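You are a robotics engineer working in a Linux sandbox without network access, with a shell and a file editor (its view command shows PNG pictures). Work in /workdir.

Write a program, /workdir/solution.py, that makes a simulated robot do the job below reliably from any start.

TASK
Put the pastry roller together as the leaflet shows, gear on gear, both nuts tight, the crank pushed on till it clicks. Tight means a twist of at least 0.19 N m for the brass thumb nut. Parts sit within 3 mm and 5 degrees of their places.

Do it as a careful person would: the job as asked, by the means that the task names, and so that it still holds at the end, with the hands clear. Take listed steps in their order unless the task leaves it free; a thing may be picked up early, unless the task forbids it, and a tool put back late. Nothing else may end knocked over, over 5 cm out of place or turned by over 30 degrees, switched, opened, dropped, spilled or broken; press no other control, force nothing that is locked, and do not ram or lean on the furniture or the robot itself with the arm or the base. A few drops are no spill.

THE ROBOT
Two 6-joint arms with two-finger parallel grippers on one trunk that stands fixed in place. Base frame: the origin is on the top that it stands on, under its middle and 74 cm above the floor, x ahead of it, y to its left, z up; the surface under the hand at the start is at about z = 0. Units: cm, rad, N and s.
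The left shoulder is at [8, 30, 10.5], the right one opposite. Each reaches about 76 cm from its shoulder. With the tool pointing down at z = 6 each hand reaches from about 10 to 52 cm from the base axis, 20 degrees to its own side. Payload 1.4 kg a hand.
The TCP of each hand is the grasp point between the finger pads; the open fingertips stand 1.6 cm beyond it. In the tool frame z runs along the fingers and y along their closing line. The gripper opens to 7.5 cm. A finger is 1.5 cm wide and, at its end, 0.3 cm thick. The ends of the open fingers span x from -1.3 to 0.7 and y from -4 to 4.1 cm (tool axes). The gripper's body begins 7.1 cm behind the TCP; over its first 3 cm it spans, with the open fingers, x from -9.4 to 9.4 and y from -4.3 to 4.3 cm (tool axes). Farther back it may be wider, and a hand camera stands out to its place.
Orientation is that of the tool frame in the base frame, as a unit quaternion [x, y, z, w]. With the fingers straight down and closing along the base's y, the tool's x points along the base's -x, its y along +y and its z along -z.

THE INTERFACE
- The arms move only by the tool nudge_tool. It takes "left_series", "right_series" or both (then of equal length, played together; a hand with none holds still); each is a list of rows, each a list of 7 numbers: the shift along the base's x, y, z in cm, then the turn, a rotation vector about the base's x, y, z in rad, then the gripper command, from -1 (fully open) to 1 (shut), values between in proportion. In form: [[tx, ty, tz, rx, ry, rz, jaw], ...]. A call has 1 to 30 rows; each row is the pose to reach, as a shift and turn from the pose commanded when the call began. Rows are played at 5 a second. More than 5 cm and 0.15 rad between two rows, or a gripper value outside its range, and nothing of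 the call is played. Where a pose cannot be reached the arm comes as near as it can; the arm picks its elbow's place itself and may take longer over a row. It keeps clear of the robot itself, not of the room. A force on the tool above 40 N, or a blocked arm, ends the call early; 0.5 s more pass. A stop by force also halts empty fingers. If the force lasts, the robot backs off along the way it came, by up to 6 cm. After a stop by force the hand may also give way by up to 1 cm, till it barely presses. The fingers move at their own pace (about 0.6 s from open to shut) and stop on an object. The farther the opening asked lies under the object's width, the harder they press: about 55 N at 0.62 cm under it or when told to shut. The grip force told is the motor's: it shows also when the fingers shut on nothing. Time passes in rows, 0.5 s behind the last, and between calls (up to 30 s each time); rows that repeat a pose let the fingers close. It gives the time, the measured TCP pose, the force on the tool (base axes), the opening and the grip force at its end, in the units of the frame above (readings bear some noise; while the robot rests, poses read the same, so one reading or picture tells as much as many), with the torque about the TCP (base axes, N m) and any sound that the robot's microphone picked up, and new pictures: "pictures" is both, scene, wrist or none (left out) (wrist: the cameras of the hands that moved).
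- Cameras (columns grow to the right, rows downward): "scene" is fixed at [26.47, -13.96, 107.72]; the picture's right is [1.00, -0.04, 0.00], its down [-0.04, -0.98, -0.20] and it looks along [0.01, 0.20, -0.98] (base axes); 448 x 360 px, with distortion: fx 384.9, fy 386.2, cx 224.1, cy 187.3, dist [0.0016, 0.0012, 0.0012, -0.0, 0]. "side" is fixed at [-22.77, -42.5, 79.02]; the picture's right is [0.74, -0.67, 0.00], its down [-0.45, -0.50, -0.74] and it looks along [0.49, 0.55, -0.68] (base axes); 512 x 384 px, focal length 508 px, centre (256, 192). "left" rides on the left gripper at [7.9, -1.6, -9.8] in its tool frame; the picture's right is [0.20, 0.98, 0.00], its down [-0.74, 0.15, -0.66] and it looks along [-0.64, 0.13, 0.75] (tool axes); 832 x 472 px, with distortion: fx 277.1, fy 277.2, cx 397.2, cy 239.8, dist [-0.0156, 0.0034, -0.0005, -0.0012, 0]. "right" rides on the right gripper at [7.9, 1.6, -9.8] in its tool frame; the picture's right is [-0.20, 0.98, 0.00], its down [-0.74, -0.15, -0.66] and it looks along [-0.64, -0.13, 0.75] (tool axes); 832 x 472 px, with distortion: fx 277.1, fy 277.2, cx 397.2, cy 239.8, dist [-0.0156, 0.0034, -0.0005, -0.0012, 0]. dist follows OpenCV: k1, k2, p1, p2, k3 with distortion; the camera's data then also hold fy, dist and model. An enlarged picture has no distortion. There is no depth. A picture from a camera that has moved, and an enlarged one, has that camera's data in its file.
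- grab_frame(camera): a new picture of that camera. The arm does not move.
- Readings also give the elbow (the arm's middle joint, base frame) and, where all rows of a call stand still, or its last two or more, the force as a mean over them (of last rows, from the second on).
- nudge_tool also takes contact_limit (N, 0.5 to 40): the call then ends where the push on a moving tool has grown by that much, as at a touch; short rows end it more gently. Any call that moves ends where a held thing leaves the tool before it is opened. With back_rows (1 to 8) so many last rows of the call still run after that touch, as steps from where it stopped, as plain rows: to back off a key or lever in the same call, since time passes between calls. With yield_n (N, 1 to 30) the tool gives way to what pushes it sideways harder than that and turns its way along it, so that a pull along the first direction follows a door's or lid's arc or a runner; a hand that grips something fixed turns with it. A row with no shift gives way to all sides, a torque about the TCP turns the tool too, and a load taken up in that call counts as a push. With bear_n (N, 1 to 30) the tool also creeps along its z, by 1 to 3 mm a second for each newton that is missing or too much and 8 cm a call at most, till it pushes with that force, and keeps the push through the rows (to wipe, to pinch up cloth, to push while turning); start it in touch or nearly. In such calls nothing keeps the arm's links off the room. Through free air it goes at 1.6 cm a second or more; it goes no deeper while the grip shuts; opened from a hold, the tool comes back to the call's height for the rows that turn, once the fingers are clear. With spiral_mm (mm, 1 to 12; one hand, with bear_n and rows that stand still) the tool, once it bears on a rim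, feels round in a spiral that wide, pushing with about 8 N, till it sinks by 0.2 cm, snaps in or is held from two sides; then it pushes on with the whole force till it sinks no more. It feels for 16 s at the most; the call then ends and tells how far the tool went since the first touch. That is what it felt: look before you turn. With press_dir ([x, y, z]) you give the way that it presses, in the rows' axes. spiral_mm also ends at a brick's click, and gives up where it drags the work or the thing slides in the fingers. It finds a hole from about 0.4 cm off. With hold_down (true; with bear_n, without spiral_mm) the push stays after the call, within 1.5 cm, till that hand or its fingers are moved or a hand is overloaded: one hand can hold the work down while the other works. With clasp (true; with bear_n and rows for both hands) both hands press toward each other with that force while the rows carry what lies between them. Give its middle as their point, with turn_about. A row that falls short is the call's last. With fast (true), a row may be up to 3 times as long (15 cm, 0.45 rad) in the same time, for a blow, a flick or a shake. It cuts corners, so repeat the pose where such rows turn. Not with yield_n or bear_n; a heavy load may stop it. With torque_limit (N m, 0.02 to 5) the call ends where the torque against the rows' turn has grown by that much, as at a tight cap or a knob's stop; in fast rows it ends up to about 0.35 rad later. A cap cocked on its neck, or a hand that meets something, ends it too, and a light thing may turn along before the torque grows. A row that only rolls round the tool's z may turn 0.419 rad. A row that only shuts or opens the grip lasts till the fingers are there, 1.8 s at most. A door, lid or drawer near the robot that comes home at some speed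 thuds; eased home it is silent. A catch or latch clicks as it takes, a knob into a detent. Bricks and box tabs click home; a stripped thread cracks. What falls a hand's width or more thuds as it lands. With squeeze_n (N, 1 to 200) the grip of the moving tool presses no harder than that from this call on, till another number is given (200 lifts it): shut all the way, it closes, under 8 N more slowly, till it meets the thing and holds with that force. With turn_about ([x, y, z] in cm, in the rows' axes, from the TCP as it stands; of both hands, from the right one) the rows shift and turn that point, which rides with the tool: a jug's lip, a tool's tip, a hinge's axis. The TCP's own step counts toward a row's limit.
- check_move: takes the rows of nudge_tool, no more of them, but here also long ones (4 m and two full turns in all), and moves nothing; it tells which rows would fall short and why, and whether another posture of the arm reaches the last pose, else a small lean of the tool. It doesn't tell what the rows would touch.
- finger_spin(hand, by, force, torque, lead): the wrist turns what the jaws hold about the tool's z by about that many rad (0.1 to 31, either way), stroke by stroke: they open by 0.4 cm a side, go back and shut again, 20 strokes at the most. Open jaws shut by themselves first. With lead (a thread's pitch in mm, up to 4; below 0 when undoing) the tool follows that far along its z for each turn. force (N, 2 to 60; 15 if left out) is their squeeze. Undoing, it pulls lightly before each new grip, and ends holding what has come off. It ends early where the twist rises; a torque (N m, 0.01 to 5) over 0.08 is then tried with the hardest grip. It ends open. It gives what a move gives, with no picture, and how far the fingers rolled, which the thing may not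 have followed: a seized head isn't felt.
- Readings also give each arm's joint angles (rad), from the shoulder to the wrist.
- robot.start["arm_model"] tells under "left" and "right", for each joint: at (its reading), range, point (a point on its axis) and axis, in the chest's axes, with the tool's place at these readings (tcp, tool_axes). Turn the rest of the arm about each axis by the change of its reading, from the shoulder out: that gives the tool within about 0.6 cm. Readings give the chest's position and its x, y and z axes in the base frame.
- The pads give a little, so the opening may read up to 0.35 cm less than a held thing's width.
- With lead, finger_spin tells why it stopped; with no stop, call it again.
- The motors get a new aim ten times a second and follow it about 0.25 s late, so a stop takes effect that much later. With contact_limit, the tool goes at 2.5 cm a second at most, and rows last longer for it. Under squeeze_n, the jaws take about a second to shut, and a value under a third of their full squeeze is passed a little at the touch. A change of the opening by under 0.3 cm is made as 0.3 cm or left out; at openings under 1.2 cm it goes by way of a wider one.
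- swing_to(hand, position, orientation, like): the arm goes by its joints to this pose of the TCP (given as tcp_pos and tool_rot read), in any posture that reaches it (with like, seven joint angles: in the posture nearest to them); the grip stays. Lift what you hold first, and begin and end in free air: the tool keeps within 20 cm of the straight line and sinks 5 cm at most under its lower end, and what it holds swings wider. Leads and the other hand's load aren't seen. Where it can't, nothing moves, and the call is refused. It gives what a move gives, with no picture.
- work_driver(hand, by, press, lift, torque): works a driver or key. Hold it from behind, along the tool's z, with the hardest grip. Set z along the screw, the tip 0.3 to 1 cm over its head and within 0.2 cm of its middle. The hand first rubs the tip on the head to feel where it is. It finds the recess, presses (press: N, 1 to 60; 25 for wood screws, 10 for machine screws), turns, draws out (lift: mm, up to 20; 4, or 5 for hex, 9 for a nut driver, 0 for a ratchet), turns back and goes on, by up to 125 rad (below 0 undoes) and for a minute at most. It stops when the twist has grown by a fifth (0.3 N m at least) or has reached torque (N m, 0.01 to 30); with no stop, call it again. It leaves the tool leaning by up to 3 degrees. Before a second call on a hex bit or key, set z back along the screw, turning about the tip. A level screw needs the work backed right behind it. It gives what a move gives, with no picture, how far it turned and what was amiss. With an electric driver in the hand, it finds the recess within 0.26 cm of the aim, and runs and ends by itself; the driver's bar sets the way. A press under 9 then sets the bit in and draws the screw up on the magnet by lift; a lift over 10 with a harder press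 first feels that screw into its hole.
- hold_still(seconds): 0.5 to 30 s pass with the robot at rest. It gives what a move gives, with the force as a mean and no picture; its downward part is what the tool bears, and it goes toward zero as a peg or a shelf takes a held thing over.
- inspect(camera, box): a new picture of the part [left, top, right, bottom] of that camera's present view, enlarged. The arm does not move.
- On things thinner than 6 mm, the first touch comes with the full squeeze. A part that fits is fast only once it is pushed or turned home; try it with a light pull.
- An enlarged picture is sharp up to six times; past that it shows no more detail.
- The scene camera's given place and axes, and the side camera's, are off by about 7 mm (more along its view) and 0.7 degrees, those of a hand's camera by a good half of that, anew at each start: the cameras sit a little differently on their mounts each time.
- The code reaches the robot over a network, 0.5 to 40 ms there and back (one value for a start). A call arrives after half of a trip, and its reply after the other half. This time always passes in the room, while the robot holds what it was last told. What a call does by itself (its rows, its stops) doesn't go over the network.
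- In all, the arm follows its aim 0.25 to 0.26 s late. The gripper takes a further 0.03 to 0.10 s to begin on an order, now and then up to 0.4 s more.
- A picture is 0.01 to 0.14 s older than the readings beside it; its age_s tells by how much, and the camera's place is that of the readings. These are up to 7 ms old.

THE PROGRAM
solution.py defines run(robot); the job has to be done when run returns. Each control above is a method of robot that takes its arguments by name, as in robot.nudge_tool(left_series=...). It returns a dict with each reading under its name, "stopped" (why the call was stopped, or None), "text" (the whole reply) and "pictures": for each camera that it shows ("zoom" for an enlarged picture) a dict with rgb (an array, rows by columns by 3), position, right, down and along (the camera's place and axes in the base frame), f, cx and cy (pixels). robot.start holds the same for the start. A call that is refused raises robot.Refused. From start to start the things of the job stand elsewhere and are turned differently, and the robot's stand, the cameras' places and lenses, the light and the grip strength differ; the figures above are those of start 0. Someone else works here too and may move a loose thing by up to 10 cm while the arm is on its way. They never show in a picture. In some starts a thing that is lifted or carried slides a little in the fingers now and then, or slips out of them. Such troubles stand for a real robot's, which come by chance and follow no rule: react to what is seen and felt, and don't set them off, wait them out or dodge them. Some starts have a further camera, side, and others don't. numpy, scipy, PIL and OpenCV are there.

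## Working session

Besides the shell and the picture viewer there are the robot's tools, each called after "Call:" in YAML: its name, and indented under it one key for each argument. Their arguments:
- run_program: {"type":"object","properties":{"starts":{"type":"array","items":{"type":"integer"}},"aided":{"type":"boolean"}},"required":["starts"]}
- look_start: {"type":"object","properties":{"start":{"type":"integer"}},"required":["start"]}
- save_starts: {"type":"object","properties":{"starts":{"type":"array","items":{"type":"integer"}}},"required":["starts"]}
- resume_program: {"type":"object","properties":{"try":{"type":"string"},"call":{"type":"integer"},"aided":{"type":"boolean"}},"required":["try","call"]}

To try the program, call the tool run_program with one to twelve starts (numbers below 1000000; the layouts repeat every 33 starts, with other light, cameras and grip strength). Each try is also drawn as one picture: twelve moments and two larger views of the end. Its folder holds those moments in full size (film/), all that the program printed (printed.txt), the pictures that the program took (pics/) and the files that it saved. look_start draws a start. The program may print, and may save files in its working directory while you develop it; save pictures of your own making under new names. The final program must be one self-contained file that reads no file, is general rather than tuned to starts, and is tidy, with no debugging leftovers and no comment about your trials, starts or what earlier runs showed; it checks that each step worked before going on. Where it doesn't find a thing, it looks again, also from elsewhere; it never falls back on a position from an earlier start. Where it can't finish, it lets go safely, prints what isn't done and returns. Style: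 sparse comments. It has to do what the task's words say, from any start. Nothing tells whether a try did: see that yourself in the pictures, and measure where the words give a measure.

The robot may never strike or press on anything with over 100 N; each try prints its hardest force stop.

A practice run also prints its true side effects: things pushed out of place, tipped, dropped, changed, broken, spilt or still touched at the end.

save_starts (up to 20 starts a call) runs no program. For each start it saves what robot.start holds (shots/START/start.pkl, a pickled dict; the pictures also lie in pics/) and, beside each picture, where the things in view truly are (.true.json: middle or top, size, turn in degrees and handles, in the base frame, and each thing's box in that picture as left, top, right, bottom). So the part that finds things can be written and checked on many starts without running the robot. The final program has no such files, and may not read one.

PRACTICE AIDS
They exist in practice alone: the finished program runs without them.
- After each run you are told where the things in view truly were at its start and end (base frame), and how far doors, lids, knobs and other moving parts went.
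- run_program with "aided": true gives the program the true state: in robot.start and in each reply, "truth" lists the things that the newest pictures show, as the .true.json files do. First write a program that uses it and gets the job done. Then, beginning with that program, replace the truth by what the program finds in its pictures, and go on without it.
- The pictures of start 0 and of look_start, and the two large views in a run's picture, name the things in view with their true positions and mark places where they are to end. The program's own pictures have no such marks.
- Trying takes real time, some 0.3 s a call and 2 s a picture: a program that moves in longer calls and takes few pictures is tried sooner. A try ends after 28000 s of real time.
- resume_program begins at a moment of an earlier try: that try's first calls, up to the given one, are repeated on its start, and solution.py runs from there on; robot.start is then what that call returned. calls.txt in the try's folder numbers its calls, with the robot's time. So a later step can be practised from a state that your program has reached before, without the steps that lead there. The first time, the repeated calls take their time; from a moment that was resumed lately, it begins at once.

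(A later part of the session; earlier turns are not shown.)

Call:
run_program:
  starts: [151,153,155,157,158,162,163,164,154,160,161,165]

```text
start 151: the program ran to its end; ended at 1627 s after 727 calls; force stops 0; side effects: none; picture: runs/037_start151/film.png
truly, at the start (base frame, cm): dough roller frame middle [35.8, 12.3, 7.8], turned -36.0 degrees; brass bearing middle [24.0, 43.4, 1.3], turned -90.0 degrees; brass bearing middle [30.8, 43.4, 1.3], turned -90.0 degrees; spacer block middle [24.0, 37.0, 2.3], turned -90.0 degrees; spacer block middle [30.8, 37.0, 2.3], turned -90.0 degrees; pressure block middle [24.0, 30.6, 1.1], turned -90.0 degrees; pressure block middle [30.8, 30.6, 1.1], turned -90.0 degrees; long-axle roller middle [29.8, -17.7, 2.3], turned 178.0 degrees; short-axle roller middle [22.9, -16.2, 2.3], turned 177.0 degrees; feed table middle [40.5, -12.6, 4.2], turned -92.0 degrees; cheek cap middle [41.5, 43.6, 1.0], turned -90.0 degrees; cheek cap middle [41.5, 37.8, 1.0], turned -90.0 degrees; crank middle [39.2, -25.5, 1.5], turned -2.0 degrees; brass thumb nut middle [38.0, 31.0, 1.2], turned -90.0 degrees; brass thumb nut middle [44.5, 31.0, 1.2], turned -90.0 degrees; grey tray middle [34.5, 37.0, 0.6], turned -90.0 degrees
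truly, at the end (base frame, cm): dough roller frame middle [28.5, 10.3, 7.8], turned 40.0 degrees; brass bearing middle [33.8, 17.3, 7.1], turned -140.0 degrees; brass bearing middle [20.6, 6.4, 7.1], turned -140.0 degrees; spacer block middle [33.7, 17.3, 9.9], turned 40.0 degrees; spacer block middle [20.6, 6.4, 9.9], turned -140.0 degrees; pressure block middle [33.7, 17.3, 12.5], turned -140.0 degrees; pressure block middle [20.6, 6.4, 12.5], turned -140.0 degrees; long-axle roller middle [27.7, 12.2, 7.4], turned -50.0 degrees; short-axle roller middle [26.8, 11.5, 11.2], turned -50.0 degrees; feed table middle [31.0, 7.2, 5.3], turned -140.0 degrees; cheek cap middle [33.7, 17.3, 13.8], turned -140.0 degrees; cheek cap middle [20.6, 6.4, 13.8], turned -140.0 degrees; crank middle [38.0, 21.0, 5.2], turned 130.0 degrees; brass thumb nut middle [19.1, 8.4, 15.1], turned -125.0 degrees; brass thumb nut middle [32.2, 19.2, 15.1], turned -69.0 degrees; yellow t-shirt middle [21.2, -50.0, 2.2], its own corners (two of the hem, then the upper outer ends) [[16.1, -52.3, 0.3], [21.6, -49.4, 0.2], [24.4, -56.2, 0.1], [16.8, -38.5, 0.2]], the middle of its top edge [25.7, -46.5, 0.2], 22% lying open
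The pastry roller is put together.

start 153: the program ran to its end; ended at 1690 s after 746 calls; force stops 0; side effects: none; picture: runs/037_start153/film.png
truly, at the start (base frame, cm): dough roller frame middle [33.3, 9.5, 7.8], turned 157.0 degrees; brass bearing middle [23.7, 43.3, 1.3], turned -95.0 degrees; brass bearing middle [30.5, 42.8, 1.3], turned -95.0 degrees; spacer block middle [23.2, 36.9, 2.3], turned -95.0 degrees; spacer block middle [29.9, 36.4, 2.3], turned -95.0 degrees; pressure block middle [22.6, 30.6, 1.1], turned -95.0 degrees; pressure block middle [29.4, 30.0, 1.1], turned -95.0 degrees; long-axle roller middle [29.1, -18.1, 2.3], turned -179.0 degrees; short-axle roller middle [22.1, -17.0, 2.3], turned -180.0 degrees; feed table middle [39.5, -12.4, 4.2], turned -89.0 degrees; cheek cap middle [41.1, 42.1, 1.0], turned -95.0 degrees; cheek cap middle [40.7, 36.3, 1.0], turned -95.0 degrees; crank middle [38.9, -25.4, 1.5], turned 1.0 degrees; brass thumb nut middle [36.6, 29.8, 1.2], turned -95.0 degrees; brass thumb nut middle [43.1, 29.3, 1.2], turned -95.0 degrees; grey tray middle [33.6, 36.1, 0.6], turned -95.0 degrees
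truly, at the end (base frame, cm): dough roller frame middle [30.9, 10.2, 7.8], turned 64.0 degrees; brass bearing middle [32.8, 18.7, 7.1], turned -116.0 degrees; brass bearing middle [25.4, 3.4, 7.1], turned -116.0 degrees; spacer block middle [32.8, 18.8, 9.9], turned 65.0 degrees; spacer block middle [25.4, 3.4, 9.9], turned -116.0 degrees; pressure block middle [32.8, 18.7, 12.5], turned -115.0 degrees; pressure block middle [25.4, 3.4, 12.5], turned -116.0 degrees; long-axle roller middle [29.4, 11.6, 7.4], turned -26.0 degrees; short-axle roller middle [28.9, 10.5, 11.2], turned -26.0 degrees; feed table middle [34.5, 8.5, 5.3], turned -116.0 degrees; cheek cap middle [25.4, 3.4, 13.8], turned -116.0 degrees; cheek cap middle [32.8, 18.7, 13.8], turned -115.0 degrees; crank middle [35.1, 23.9, 5.2], turned 154.0 degrees; brass thumb nut middle [23.1, 4.5, 15.1], turned -153.0 degrees; brass thumb nut middle [30.5, 19.8, 15.1], turned -107.0 degrees; yellow t-shirt middle [21.2, -50.0, 2.2], its own corners (two of the hem, then the upper outer ends) [[16.1, -52.3, 0.3], [21.6, -49.4, 0.2], [24.4, -56.2, 0.1], [16.8, -38.5, 0.2]], the middle of its top edge [25.7, -46.5, 0.2], 22% lying open
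Mishap: the bearing slipped from the fingers.
Mishap: the crank is not where it was.
The pastry roller is put together.

start 155: the program ran to its end; ended at 1369 s after 606 calls; force stops 0; side effects: none; picture: runs/037_start155/film.png
truly, at the start (base frame, cm): dough roller frame middle [35.9, 11.4, 7.8], turned 68.0 degrees; brass bearing middle [24.0, 43.4, 1.3], turned -90.0 degrees; brass bearing middle [30.8, 43.4, 1.3], turned -90.0 degrees; spacer block middle [24.0, 37.0, 2.3], turned -90.0 degrees; spacer block middle [30.8, 37.0, 2.3], turned -90.0 degrees; pressure block middle [24.0, 30.6, 1.1], turned -90.0 degrees; pressure block middle [30.8, 30.6, 1.1], turned -90.0 degrees; long-axle roller middle [29.1, -19.4, 2.3], turned 173.0 degrees; short-axle roller middle [22.2, -17.5, 2.3], turned 175.0 degrees; feed table middle [39.2, -16.6, 4.2], turned 4.0 degrees; cheek cap middle [41.5, 43.6, 1.0], turned -90.0 degrees; cheek cap middle [41.5, 37.8, 1.0], turned -90.0 degrees; crank middle [38.0, -27.8, 1.5], turned -6.0 degrees; brass thumb nut middle [38.0, 31.0, 1.2], turned -90.0 degrees; brass thumb nut middle [44.5, 31.0, 1.2], turned -90.0 degrees; grey tray middle [34.5, 37.0, 0.6], turned -90.0 degrees
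truly, at the end (base frame, cm): dough roller frame middle [31.8, 10.2, 7.8], turned 50.0 degrees; brass bearing middle [35.7, 18.0, 7.1], turned -129.0 degrees; brass bearing middle [24.8, 4.9, 7.1], turned 50.0 degrees; spacer block middle [35.7, 18.1, 9.9], turned 51.0 degrees; spacer block middle [24.8, 4.9, 9.9], turned -130.0 degrees; pressure block middle [35.7, 17.9, 12.5], turned -130.0 degrees; pressure block middle [24.8, 4.9, 12.5], turned -129.0 degrees; long-axle roller middle [30.7, 11.8, 7.4], turned -40.0 degrees; short-axle roller middle [29.9, 11.0, 11.2], turned -39.0 degrees; feed table middle [35.4, 8.4, 5.3], turned 51.0 degrees; cheek cap middle [24.8, 4.9, 13.8], turned -129.0 degrees; cheek cap middle [35.7, 17.9, 13.8], turned -129.0 degrees; crank middle [39.3, 22.4, 5.2], turned 141.0 degrees; brass thumb nut middle [22.9, 6.5, 15.1], turned -136.0 degrees; brass thumb nut middle [33.8, 19.6, 15.1], turned 134.0 degrees; yellow t-shirt middle [21.2, -50.0, 2.2], its own corners (two of the hem, then the upper outer ends) [[16.1, -52.3, 0.3], [21.6, -49.4, 0.2], [24.4, -56.2, 0.1], [16.8, -38.5, 0.2]], the middle of its top edge [25.7, -46.5, 0.2], 22% lying open
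The pastry roller is put together.

start 157: the program ran to its end; ended at 1474 s after 670 calls; force stops 0; side effects: none; picture: runs/037_start157/film.png
truly, at the start (base frame, cm): dough roller frame middle [37.1, 10.3, 7.8], turned -113.0 degrees; brass bearing middle [23.5, 44.0, 1.3], turned -92.0 degrees; brass bearing middle [30.3, 43.7, 1.3], turned -92.0 degrees; spacer block middle [23.3, 37.6, 2.3], turned -92.0 degrees; spacer block middle [30.1, 37.3, 2.3], turned -92.0 degrees; pressure block middle [23.0, 31.2, 1.1], turned -92.0 degrees; pressure block middle [29.8, 30.9, 1.1], turned -92.0 degrees; long-axle roller middle [32.5, -20.5, 2.3], turned 180.0 degrees; short-axle roller middle [25.5, -19.3, 2.3], turned 179.0 degrees; feed table middle [43.0, -15.0, 4.2], turned -90.0 degrees; cheek cap middle [41.0, 43.4, 1.0], turned -92.0 degrees; cheek cap middle [40.8, 37.7, 1.0], turned -92.0 degrees; crank middle [42.2, -28.0, 1.5], turned 0.0 degrees; brass thumb nut middle [37.0, 31.0, 1.2], turned -92.0 degrees; brass thumb nut middle [43.5, 30.7, 1.2], turned -92.0 degrees; grey tray middle [33.8, 37.2, 0.6], turned -92.0 degrees
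truly, at the end (base frame, cm): dough roller frame middle [21.7, 5.2, 7.8], turned 18.0 degrees; brass bearing middle [13.0, 4.5, 7.1], turned -162.0 degrees; brass bearing middle [29.2, 9.6, 7.1], turned -162.0 degrees; spacer block middle [29.3, 9.7, 9.9], turned 18.0 degrees; spacer block middle [13.0, 4.5, 9.9], turned -162.0 degrees; pressure block middle [29.2, 9.7, 12.5], turned -162.0 degrees; pressure block middle [13.0, 4.5, 12.5], turned -162.0 degrees; long-axle roller middle [21.7, 7.2, 7.4], turned -72.0 degrees; short-axle roller middle [20.7, 7.0, 11.2], turned -72.0 degrees; feed table middle [23.0, 1.4, 5.3], turned -162.0 degrees; cheek cap middle [12.9, 4.5, 13.8], turned -162.0 degrees; cheek cap middle [29.1, 9.7, 13.8], turned -162.0 degrees; crank middle [34.6, 11.4, 5.2], turned 108.0 degrees; brass thumb nut middle [12.3, 6.9, 15.1], turned -160.0 degrees; brass thumb nut middle [28.5, 12.1, 15.1], turned 114.0 degrees; yellow t-shirt middle [21.2, -50.0, 2.2], its own corners (two of the hem, then the upper outer ends) [[16.1, -52.3, 0.3], [21.6, -49.4, 0.2], [24.4, -56.2, 0.1], [16.8, -38.5, 0.2]], the middle of its top edge [25.7, -46.5, 0.2], 22% lying open
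The pastry roller is put together.

start 158: the program ran to its end; ended at 1466 s after 628 calls; force stops 0; side effects: none; picture: runs/037_start158/film.png
truly, at the start (base frame, cm): dough roller frame middle [30.9, 10.8, 7.8], turned 67.0 degrees; brass bearing middle [24.0, 43.4, 1.3], turned -90.0 degrees; brass bearing middle [30.8, 43.4, 1.3], turned -90.0 degrees; spacer block middle [24.0, 37.0, 2.3], turned -90.0 degrees; spacer block middle [30.8, 37.0, 2.3], turned -90.0 degrees; pressure block middle [24.0, 30.6, 1.1], turned -90.0 degrees; pressure block middle [30.8, 30.6, 1.1], turned -90.0 degrees; long-axle roller middle [29.9, -19.4, 2.3], turned 169.0 degrees; short-axle roller middle [23.3, -17.0, 2.3], turned 170.0 degrees; feed table middle [44.8, -11.6, 4.0], turned -89.0 degrees; cheek cap middle [41.5, 43.6, 1.0], turned -90.0 degrees; cheek cap middle [41.5, 37.8, 1.0], turned -90.0 degrees; crank middle [38.1, -28.5, 1.5], turned -10.0 degrees; brass thumb nut middle [38.0, 31.0, 1.2], turned -90.0 degrees; brass thumb nut middle [44.5, 31.0, 1.2], turned -90.0 degrees; grey tray middle [34.5, 37.0, 0.6], turned -90.0 degrees
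truly, at the end (base frame, cm): dough roller frame middle [30.9, 10.8, 7.8], turned 67.0 degrees; brass bearing middle [25.7, 3.7, 7.1], turned -113.0 degrees; brass bearing middle [32.4, 19.4, 7.1], turned -113.0 degrees; spacer block middle [32.4, 19.5, 9.9], turned 67.0 degrees; spacer block middle [25.7, 3.7, 9.9], turned -113.0 degrees; pressure block middle [32.4, 19.4, 12.5], turned -113.0 degrees; pressure block middle [25.7, 3.7, 12.5], turned -113.0 degrees; long-axle roller middle [29.2, 12.1, 7.4], turned -23.0 degrees; short-axle roller middle [28.8, 11.0, 11.2], turned -23.0 degrees; feed table middle [34.5, 9.3, 5.3], turned -113.0 degrees; cheek cap middle [32.4, 19.4, 13.8], turned -113.0 degrees; cheek cap middle [25.7, 3.7, 13.8], turned -112.0 degrees; crank middle [34.6, 24.6, 5.2], turned -24.0 degrees; brass thumb nut middle [30.1, 20.4, 15.1], turned -52.0 degrees; brass thumb nut middle [23.4, 4.8, 15.1], turned -112.0 degrees; yellow t-shirt middle [21.2, -50.0, 2.2], its own corners (two of the hem, then the upper outer ends) [[16.1, -52.3, 0.3], [21.6, -49.4, 0.2], [24.4, -56.2, 0.1], [16.8, -38.5, 0.2]], the middle of its top edge [25.7, -46.5, 0.2], 22% lying open
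Mishap: the crank is not where it was.
The pastry roller is put together.

start 162: the program ran to its end; ended at 1478 s after 646 calls; force stops 0; side effects: none; picture: runs/037_start162/film.png
truly, at the start (base frame, cm): dough roller frame middle [33.3, 8.7, 7.8], turned 108.0 degrees; brass bearing middle [24.0, 43.4, 1.3], turned -90.0 degrees; brass bearing middle [30.8, 43.4, 1.3], turned -90.0 degrees; spacer block middle [24.0, 37.0, 2.3], turned -90.0 degrees; spacer block middle [30.8, 37.0, 2.3], turned -90.0 degrees; pressure block middle [24.0, 30.6, 1.1], turned -90.0 degrees; pressure block middle [30.8, 30.6, 1.1], turned -90.0 degrees; long-axle roller middle [29.3, -20.2, 2.3], turned 178.0 degrees; short-axle roller middle [22.3, -18.9, 2.3], turned 180.0 degrees; feed table middle [44.9, -18.0, 4.0], turned -164.0 degrees; cheek cap middle [41.5, 43.6, 1.0], turned -90.0 degrees; cheek cap middle [41.5, 37.8, 1.0], turned -90.0 degrees; crank middle [38.9, -27.8, 1.5], turned -1.0 degrees; brass thumb nut middle [38.0, 31.0, 1.2], turned -90.0 degrees; brass thumb nut middle [44.5, 31.0, 1.2], turned -90.0 degrees; grey tray middle [34.5, 37.0, 0.6], turned -90.0 degrees
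truly, at the end (base frame, cm): dough roller frame middle [30.7, 11.2, 7.8], turned 64.0 degrees; brass bearing middle [25.1, 4.4, 7.1], turned -116.0 degrees; brass bearing middle [32.7, 19.7, 7.1], turned -116.0 degrees; spacer block middle [32.7, 19.7, 9.9], turned 64.0 degrees; spacer block middle [25.1, 4.4, 9.9], turned -116.0 degrees; pressure block middle [32.7, 19.7, 12.5], turned -116.0 degrees; pressure block middle [25.1, 4.4, 12.5], turned -117.0 degrees; long-axle roller middle [29.2, 12.6, 7.4], turned -26.0 degrees; short-axle roller middle [28.7, 11.6, 11.2], turned -26.0 degrees; feed table middle [34.3, 9.5, 5.3], turned -116.0 degrees; cheek cap middle [32.7, 19.7, 13.8], turned -116.0 degrees; cheek cap middle [25.2, 4.4, 13.8], turned -116.0 degrees; crank middle [35.1, 24.8, 5.2], turned 154.0 degrees; brass thumb nut middle [30.4, 20.8, 15.1], turned -128.0 degrees; brass thumb nut middle [22.9, 5.6, 15.1], turned 174.0 degrees; yellow t-shirt middle [21.2, -50.0, 2.2], its own corners (two of the hem, then the upper outer ends) [[16.1, -52.3, 0.3], [21.6, -49.4, 0.2], [24.4, -56.2, 0.1], [16.8, -38.5, 0.2]], the middle of its top edge [25.7, -46.5, 0.2], 22% lying open
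Mishap: the long roller is not where it was.
The pastry roller is put together.

start 163: the program ran to its end; ended at 1594 s after 687 calls; force stops 0; side effects: none; picture: runs/037_start163/film.png
truly, at the start (base frame, cm): dough roller frame middle [31.4, 8.4, 7.8], turned 96.0 degrees; brass bearing middle [23.1, 43.6, 1.3], turned -94.0 degrees; brass bearing middle [29.8, 43.2, 1.3], turned -94.0 degrees; spacer block middle [22.7, 37.2, 2.3], turned -94.0 degrees; spacer block middle [29.5, 36.8, 2.3], turned -94.0 degrees; pressure block middle [22.3, 30.8, 1.1], turned -94.0 degrees; pressure block middle [29.1, 30.4, 1.1], turned -94.0 degrees; long-axle roller middle [30.9, -19.4, 2.3], turned -177.0 degrees; short-axle roller middle [23.8, -18.6, 2.3], turned -176.0 degrees; feed table middle [40.5, -9.8, 4.2], turned 155.0 degrees; cheek cap middle [40.5, 42.7, 1.0], turned -94.0 degrees; cheek cap middle [40.2, 36.9, 1.0], turned -94.0 degrees; crank middle [41.0, -26.3, 1.5], turned 3.0 degrees; brass thumb nut middle [36.3, 30.3, 1.2], turned -94.0 degrees; brass thumb nut middle [42.7, 29.9, 1.2], turned -94.0 degrees; grey tray middle [33.1, 36.5, 0.6], turned -94.0 degrees
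truly, at the end (base frame, cm): dough roller frame middle [29.9, 9.8, 7.8], turned 65.0 degrees; brass bearing middle [31.8, 18.3, 7.1], turned -115.0 degrees; brass bearing middle [24.5, 2.9, 7.1], turned -115.0 degrees; spacer block middle [31.8, 18.3, 9.9], turned 65.0 degrees; spacer block middle [24.5, 2.9, 9.9], turned -115.0 degrees; pressure block middle [31.7, 18.3, 12.5], turned 65.0 degrees; pressure block middle [24.5, 3.0, 12.5], turned -115.0 degrees; long-axle roller middle [28.4, 11.1, 7.4], turned -25.0 degrees; short-axle roller middle [28.0, 10.2, 11.2], turned -25.0 degrees; feed table middle [33.6, 8.1, 5.3], turned -115.0 degrees; cheek cap middle [24.5, 3.0, 13.8], turned -115.0 degrees; cheek cap middle [31.8, 18.3, 13.8], turned -115.0 degrees; crank middle [34.2, 23.4, 5.2], turned -26.0 degrees; brass thumb nut middle [22.2, 4.0, 15.1], turned -175.0 degrees; brass thumb nut middle [29.5, 19.4, 15.1], turned 176.0 degrees; yellow t-shirt middle [21.2, -50.0, 2.2], its own corners (two of the hem, then the upper outer ends) [[16.1, -52.3, 0.3], [21.6, -49.4, 0.2], [24.4, -56.2, 0.1], [16.8, -38.5, 0.2]], the middle of its top edge [25.7, -46.5, 0.2], 22% lying open
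Mishap: the nut is not where it was.
The pastry roller is put together.

start 164: the program ran to its end; ended at 1713 s after 721 calls; force stops 0; side effects: none; picture: runs/037_start164/film.png
truly, at the start (base frame, cm): dough roller frame middle [33.6, 12.7, 7.8], turned 21.0 degrees; brass bearing middle [23.6, 44.6, 1.3], turned -93.0 degrees; brass bearing middle [30.4, 44.2, 1.3], turned -93.0 degrees; spacer block middle [23.2, 38.2, 2.3], turned -93.0 degrees; spacer block middle [30.0, 37.8, 2.3], turned -93.0 degrees; pressure block middle [22.8, 31.8, 1.1], turned -93.0 degrees; pressure block middle [29.6, 31.4, 1.1], turned -93.0 degrees; long-axle roller middle [31.4, -20.6, 2.3], turned 180.0 degrees; short-axle roller middle [24.4, -19.5, 2.3], turned -179.0 degrees; feed table middle [42.3, -9.6, 4.0], turned -89.0 degrees; cheek cap middle [41.0, 43.8, 1.0], turned -93.0 degrees; cheek cap middle [40.7, 38.0, 1.0], turned -93.0 degrees; crank middle [41.2, -28.0, 1.5], turned 0.0 degrees; brass thumb nut middle [36.8, 31.4, 1.2], turned -93.0 degrees; brass thumb nut middle [43.3, 31.0, 1.2], turned -93.0 degrees; grey tray middle [33.7, 37.6, 0.6], turned -93.0 degrees
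truly, at the end (base frame, cm): dough roller frame middle [27.0, 9.5, 7.8], turned 28.0 degrees; brass bearing middle [18.5, 7.3, 7.1], turned 28.0 degrees; brass bearing middle [33.5, 15.3, 7.1], turned -152.0 degrees; spacer block middle [33.5, 15.2, 9.9], turned 28.0 degrees; spacer block middle [18.5, 7.3, 9.9], turned -152.0 degrees; pressure block middle [33.5, 15.3, 12.5], turned -152.0 degrees; pressure block middle [18.5, 7.3, 12.5], turned 29.0 degrees; long-axle roller middle [26.5, 11.6, 7.4], turned -62.0 degrees; short-axle roller middle [25.6, 11.0, 11.2], turned -62.0 degrees; feed table middle [28.9, 6.0, 5.3], turned -152.0 degrees; cheek cap middle [18.5, 7.3, 13.8], turned -152.0 degrees; cheek cap middle [33.5, 15.3, 13.8], turned -152.0 degrees; crank middle [38.6, 17.8, 5.2], turned -62.0 degrees; brass thumb nut middle [32.4, 17.5, 15.1], turned -54.0 degrees; brass thumb nut middle [17.4, 9.5, 15.1], turned -153.0 degrees; yellow t-shirt middle [21.2, -50.0, 2.2], its own corners (two of the hem, then the upper outer ends) [[16.1, -52.3, 0.3], [21.6, -49.4, 0.2], [24.4, -56.2, 0.1], [16.8, -38.5, 0.1]], the middle of its top edge [25.7, -46.5, 0.2], 22% lying open
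Mishap: the feed table slipped from the fingers.
Mishap: the long roller is not where it was.
Mishap: the cap slipped from the fingers.
The pastry roller is put together.

start 154: the program ran to its end; ended at 1589 s after 689 calls; force stops 0; side effects: none; picture: runs/037_start154/film.png
truly, at the start (base frame, cm): dough roller frame middle [29.4, 7.3, 7.8], turned 100.0 degrees; brass bearing middle [23.1, 43.3, 1.3], turned -87.0 degrees; brass bearing middle [29.9, 43.6, 1.3], turned -87.0 degrees; spacer block middle [23.4, 36.9, 2.3], turned -87.0 degrees; spacer block middle [30.2, 37.2, 2.3], turned -87.0 degrees; pressure block middle [23.8, 30.5, 1.1], turned -87.0 degrees; pressure block middle [30.6, 30.8, 1.1], turned -87.0 degrees; long-axle roller middle [31.3, -19.9, 2.3], turned 180.0 degrees; short-axle roller middle [24.3, -18.7, 2.3], turned -179.0 degrees; feed table middle [40.8, -11.3, 4.2], turned 162.0 degrees; cheek cap middle [40.6, 44.4, 1.0], turned -87.0 degrees; cheek cap middle [40.9, 38.6, 1.0], turned -87.0 degrees; crank middle [41.0, -27.4, 1.5], turned 0.0 degrees; brass thumb nut middle [37.7, 31.6, 1.2], turned -87.0 degrees; brass thumb nut middle [44.2, 31.9, 1.2], turned -87.0 degrees; grey tray middle [33.9, 37.4, 0.6], turned -87.0 degrees
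truly, at the end (base frame, cm): dough roller frame middle [29.5, 11.0, 7.8], turned 62.0 degrees; brass bearing middle [23.7, 4.4, 7.1], turned -118.0 degrees; brass bearing middle [31.8, 19.3, 7.1], turned -118.0 degrees; spacer block middle [31.8, 19.4, 9.9], turned 62.0 degrees; spacer block middle [23.7, 4.4, 9.9], turned -118.0 degrees; pressure block middle [31.8, 19.4, 12.5], turned -118.0 degrees; pressure block middle [23.7, 4.4, 12.5], turned -118.0 degrees; long-axle roller middle [28.1, 12.3, 7.4], turned -28.0 degrees; short-axle roller middle [27.5, 11.3, 11.2], turned -28.0 degrees; feed table middle [33.1, 9.1, 5.3], turned -118.0 degrees; cheek cap middle [23.8, 4.4, 13.8], turned -117.0 degrees; cheek cap middle [31.8, 19.3, 13.8], turned -118.0 degrees; crank middle [34.5, 24.4, 5.2], turned 152.0 degrees; brass thumb nut middle [21.6, 5.6, 15.1], turned -113.0 degrees; brass thumb nut middle [29.6, 20.6, 15.1], turned 133.0 degrees; yellow t-shirt middle [21.2, -50.0, 2.2], its own corners (two of the hem, then the upper outer ends) [[16.1, -52.3, 0.3], [21.6, -49.4, 0.2], [24.4, -56.2, 0.1], [16.8, -38.5, 0.2]], the middle of its top edge [25.7, -46.5, 0.2], 22% lying open
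Mishap: the long roller is not where it was.
Mishap: the nut slipped from the fingers.
The pastry roller is put together.

start 160: the program ran to its end; ended at 3265 s after 1132 calls; force stops 0; side effects: none; picture: runs/037_start160/film.png
truly, at the start (base frame, cm): dough roller frame middle [27.5, 10.0, 7.8], turned -139.0 degrees; brass bearing middle [24.0, 43.4, 1.3], turned -90.0 degrees; brass bearing middle [30.8, 43.4, 1.3], turned -90.0 degrees; spacer block middle [24.0, 37.0, 2.3], turned -90.0 degrees; spacer block middle [30.8, 37.0, 2.3], turned -90.0 degrees; pressure block middle [24.0, 30.6, 1.1], turned -90.0 degrees; pressure block middle [30.8, 30.6, 1.1], turned -90.0 degrees; long-axle roller middle [32.5, -20.5, 2.3], turned 179.0 degrees; short-axle roller middle [25.5, -19.3, 2.3], turned -179.0 degrees; feed table middle [39.9, -10.2, 4.0], turned 74.0 degrees; cheek cap middle [41.5, 43.6, 1.0], turned -90.0 degrees; cheek cap middle [41.5, 37.8, 1.0], turned -90.0 degrees; crank middle [42.2, -28.0, 1.5], turned 0.0 degrees; brass thumb nut middle [38.0, 31.0, 1.2], turned -90.0 degrees; brass thumb nut middle [44.5, 31.0, 1.2], turned -90.0 degrees; grey tray middle [34.5, 37.0, 0.6], turned -90.0 degrees
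truly, at the end (base frame, cm): dough roller frame middle [29.8, 10.1, 7.8], turned 50.0 degrees; brass bearing middle [33.7, 17.9, 7.1], turned -130.0 degrees; brass bearing middle [22.8, 4.8, 7.1], turned 50.0 degrees; spacer block middle [33.7, 17.8, 9.9], turned 50.0 degrees; spacer block middle [22.8, 4.8, 9.9], turned -130.0 degrees; pressure block middle [24.0, 30.6, 1.1], turned -90.0 degrees; pressure block middle [22.7, 4.7, 13.1], turned -130.0 degrees; long-axle roller middle [28.7, 11.8, 7.4], turned -40.0 degrees; short-axle roller middle [27.9, 10.8, 11.2], turned -40.0 degrees; feed table middle [32.9, 7.5, 5.3], turned 50.0 degrees; cheek cap middle [41.5, 43.6, 1.0], turned -90.0 degrees; cheek cap middle [41.5, 37.8, 1.0], turned -90.0 degrees; crank middle [42.2, -28.0, 1.5], turned 0.0 degrees; brass thumb nut middle [38.0, 31.0, 1.2], turned -90.0 degrees; brass thumb nut middle [44.5, 31.0, 1.2], turned -90.0 degrees; yellow t-shirt middle [21.2, -50.0, 2.2], its own corners (two of the hem, then the upper outer ends) [[16.1, -52.3, 0.3], [21.6, -49.4, 0.2], [24.4, -56.2, 0.1], [16.8, -38.5, 0.2]], the middle of its top edge [25.7, -46.5, 0.2], 22% lying open
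Mishap: the fingers did not close on the bearing.
Mishap: the right arm did not get through: out of reach.
Mishap: the pressure block is not in its place.
Mishap: the pressure block was not found again.
Mishap: the pressure block was not found again.
Mishap: the pressure block was not found again.
Mishap: the pressure block was not found again.
Mishap: the pressure block was not found again.
Mishap: the pressure block was not found again.
Mishap: the pressure block was not found again.
Mishap: the pressure block was not found again.
Mishap: the pressure block was not found again.
Stopped: too many mishaps. Not mounted: pressure block, pressure block, cap, cap, nut, nut, crank.

start 161: the program ran to its end; ended at 1221 s after 507 calls; force stops 0; side effects: none; picture: runs/037_start161/film.png
truly, at the start (base frame, cm): dough roller frame middle [29.0, -18.7, 7.8], turned -40.0 degrees; brass bearing middle [24.0, 13.4, 1.3], turned -90.0 degrees; brass bearing middle [30.8, 13.4, 1.3], turned -90.0 degrees; spacer block middle [24.0, 7.0, 2.3], turned -90.0 degrees; spacer block middle [30.8, 7.0, 2.3], turned -90.0 degrees; pressure block middle [24.0, 0.6, 1.1], turned -90.0 degrees; pressure block middle [30.8, 0.6, 1.1], turned -90.0 degrees; long-axle roller middle [29.8, -49.4, 2.3], turned 168.0 degrees; short-axle roller middle [23.2, -46.8, 2.3], turned 169.0 degrees; feed table middle [40.9, -43.4, 4.2], turned 12.0 degrees; cheek cap middle [41.5, 13.6, 1.0], turned -90.0 degrees; cheek cap middle [41.5, 7.8, 1.0], turned -90.0 degrees; crank middle [37.7, -58.7, 1.5], turned -12.0 degrees; brass thumb nut middle [38.0, 1.0, 1.2], turned -90.0 degrees; brass thumb nut middle [44.5, 1.0, 1.2], turned -90.0 degrees; yellow t-shirt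 middle [21.2, -80.0, 2.2], its own corners (two of the hem, then the upper outer ends) [[16.1, -82.3, 0.3], [21.6, -79.4, 0.2], [24.4, -86.2, 0.1], [16.8, -68.5, 0.2]], the middle of its top edge [25.7, -76.5, 0.2], 22% lying open
truly, at the end (base frame, cm): dough roller frame middle [26.4, -20.1, 7.8], turned -58.0 degrees; brass bearing middle [23.6, -11.8, 7.1], turned -59.0 degrees; brass bearing middle [32.5, -26.3, 7.1], turned -58.0 degrees; spacer block middle [32.6, -26.3, 9.9], turned -58.0 degrees; spacer block middle [23.6, -11.8, 9.9], turned -58.0 degrees; pressure block middle [23.6, -11.8, 12.5], turned -58.0 degrees; pressure block middle [32.6, -26.3, 12.5], turned -58.0 degrees; long-axle roller middle [28.4, -19.6, 7.4], turned -148.0 degrees; short-axle roller middle [27.8, -18.5, 11.2], turned 32.0 degrees; feed table middle [23.1, -22.3, 5.3], turned 122.0 degrees; cheek cap middle [32.5, -26.3, 13.8], turned -58.0 degrees; cheek cap middle [23.7, -11.8, 13.8], turned -58.0 degrees; crank middle [35.7, -31.1, 5.2], turned 32.0 degrees; brass thumb nut middle [25.7, -10.5, 15.1], turned -71.0 degrees; brass thumb nut middle [34.7, -25.0, 15.1], turned -138.0 degrees; cream tray middle [31.7, -49.8, 0.6], turned -102.0 degrees
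The pastry roller is put together.

start 165: the program ran to its end; ended at 1706 s after 754 calls; force stops 0; side effects: none; picture: runs/037_start165/film.png
truly, at the start (base frame, cm): dough roller frame middle [37.4, 11.5, 7.8], turned -179.0 degrees; brass bearing middle [24.0, 43.4, 1.3], turned -90.0 degrees; brass bearing middle [30.8, 43.4, 1.3], turned -90.0 degrees; spacer block middle [24.0, 37.0, 2.3], turned -90.0 degrees; spacer block middle [30.8, 37.0, 2.3], turned -90.0 degrees; pressure block middle [24.0, 30.6, 1.1], turned -90.0 degrees; pressure block middle [30.8, 30.6, 1.1], turned -90.0 degrees; long-axle roller middle [30.3, -18.1, 2.3], turned 172.0 degrees; short-axle roller middle [23.5, -15.9, 2.3], turned 171.0 degrees; feed table middle [41.5, -14.1, 4.2], turned -98.0 degrees; cheek cap middle [41.5, 43.6, 1.0], turned -90.0 degrees; cheek cap middle [41.5, 37.8, 1.0], turned -90.0 degrees; crank middle [38.8, -26.9, 1.5], turned -8.0 degrees; brass thumb nut middle [38.0, 31.0, 1.2], turned -90.0 degrees; brass thumb nut middle [44.5, 31.0, 1.2], turned -90.0 degrees; grey tray middle [34.5, 37.0, 0.6], turned -90.0 degrees
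truly, at the end (base frame, cm): dough roller frame middle [29.6, 11.5, 7.8], turned 62.0 degrees; brass bearing middle [31.9, 19.9, 7.1], turned -118.0 degrees; brass bearing middle [23.8, 4.9, 7.1], turned -118.0 degrees; spacer block middle [31.9, 19.9, 9.9], turned 62.0 degrees; spacer block middle [23.8, 4.9, 9.9], turned -118.0 degrees; pressure block middle [31.9, 19.9, 12.5], turned -119.0 degrees; pressure block middle [23.8, 4.9, 12.5], turned -118.0 degrees; long-axle roller middle [28.2, 12.9, 7.4], turned -29.0 degrees; short-axle roller middle [27.6, 11.9, 11.2], turned -28.0 degrees; feed table middle [33.1, 9.6, 5.3], turned -119.0 degrees; cheek cap middle [23.8, 4.9, 13.8], turned -118.0 degrees; cheek cap middle [31.9, 19.8, 13.8], turned -118.0 degrees; crank middle [34.6, 24.9, 5.2], turned 152.0 degrees; brass thumb nut middle [21.6, 6.1, 15.1], turned -118.0 degrees; brass thumb nut middle [29.7, 21.1, 15.1], turned -93.0 degrees; yellow t-shirt middle [21.2, -50.0, 2.2], its own corners (two of the hem, then the upper outer ends) [[16.1, -52.3, 0.3], [21.6, -49.4, 0.2], [24.4, -56.2, 0.1], [16.8, -38.5, 0.2]], the middle of its top edge [25.7, -46.5, 0.2], 22% lying open
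Mishap: the cap is not where it was.
Mishap: no hand can bring the cap to its place.
The pastry roller is put together.
```

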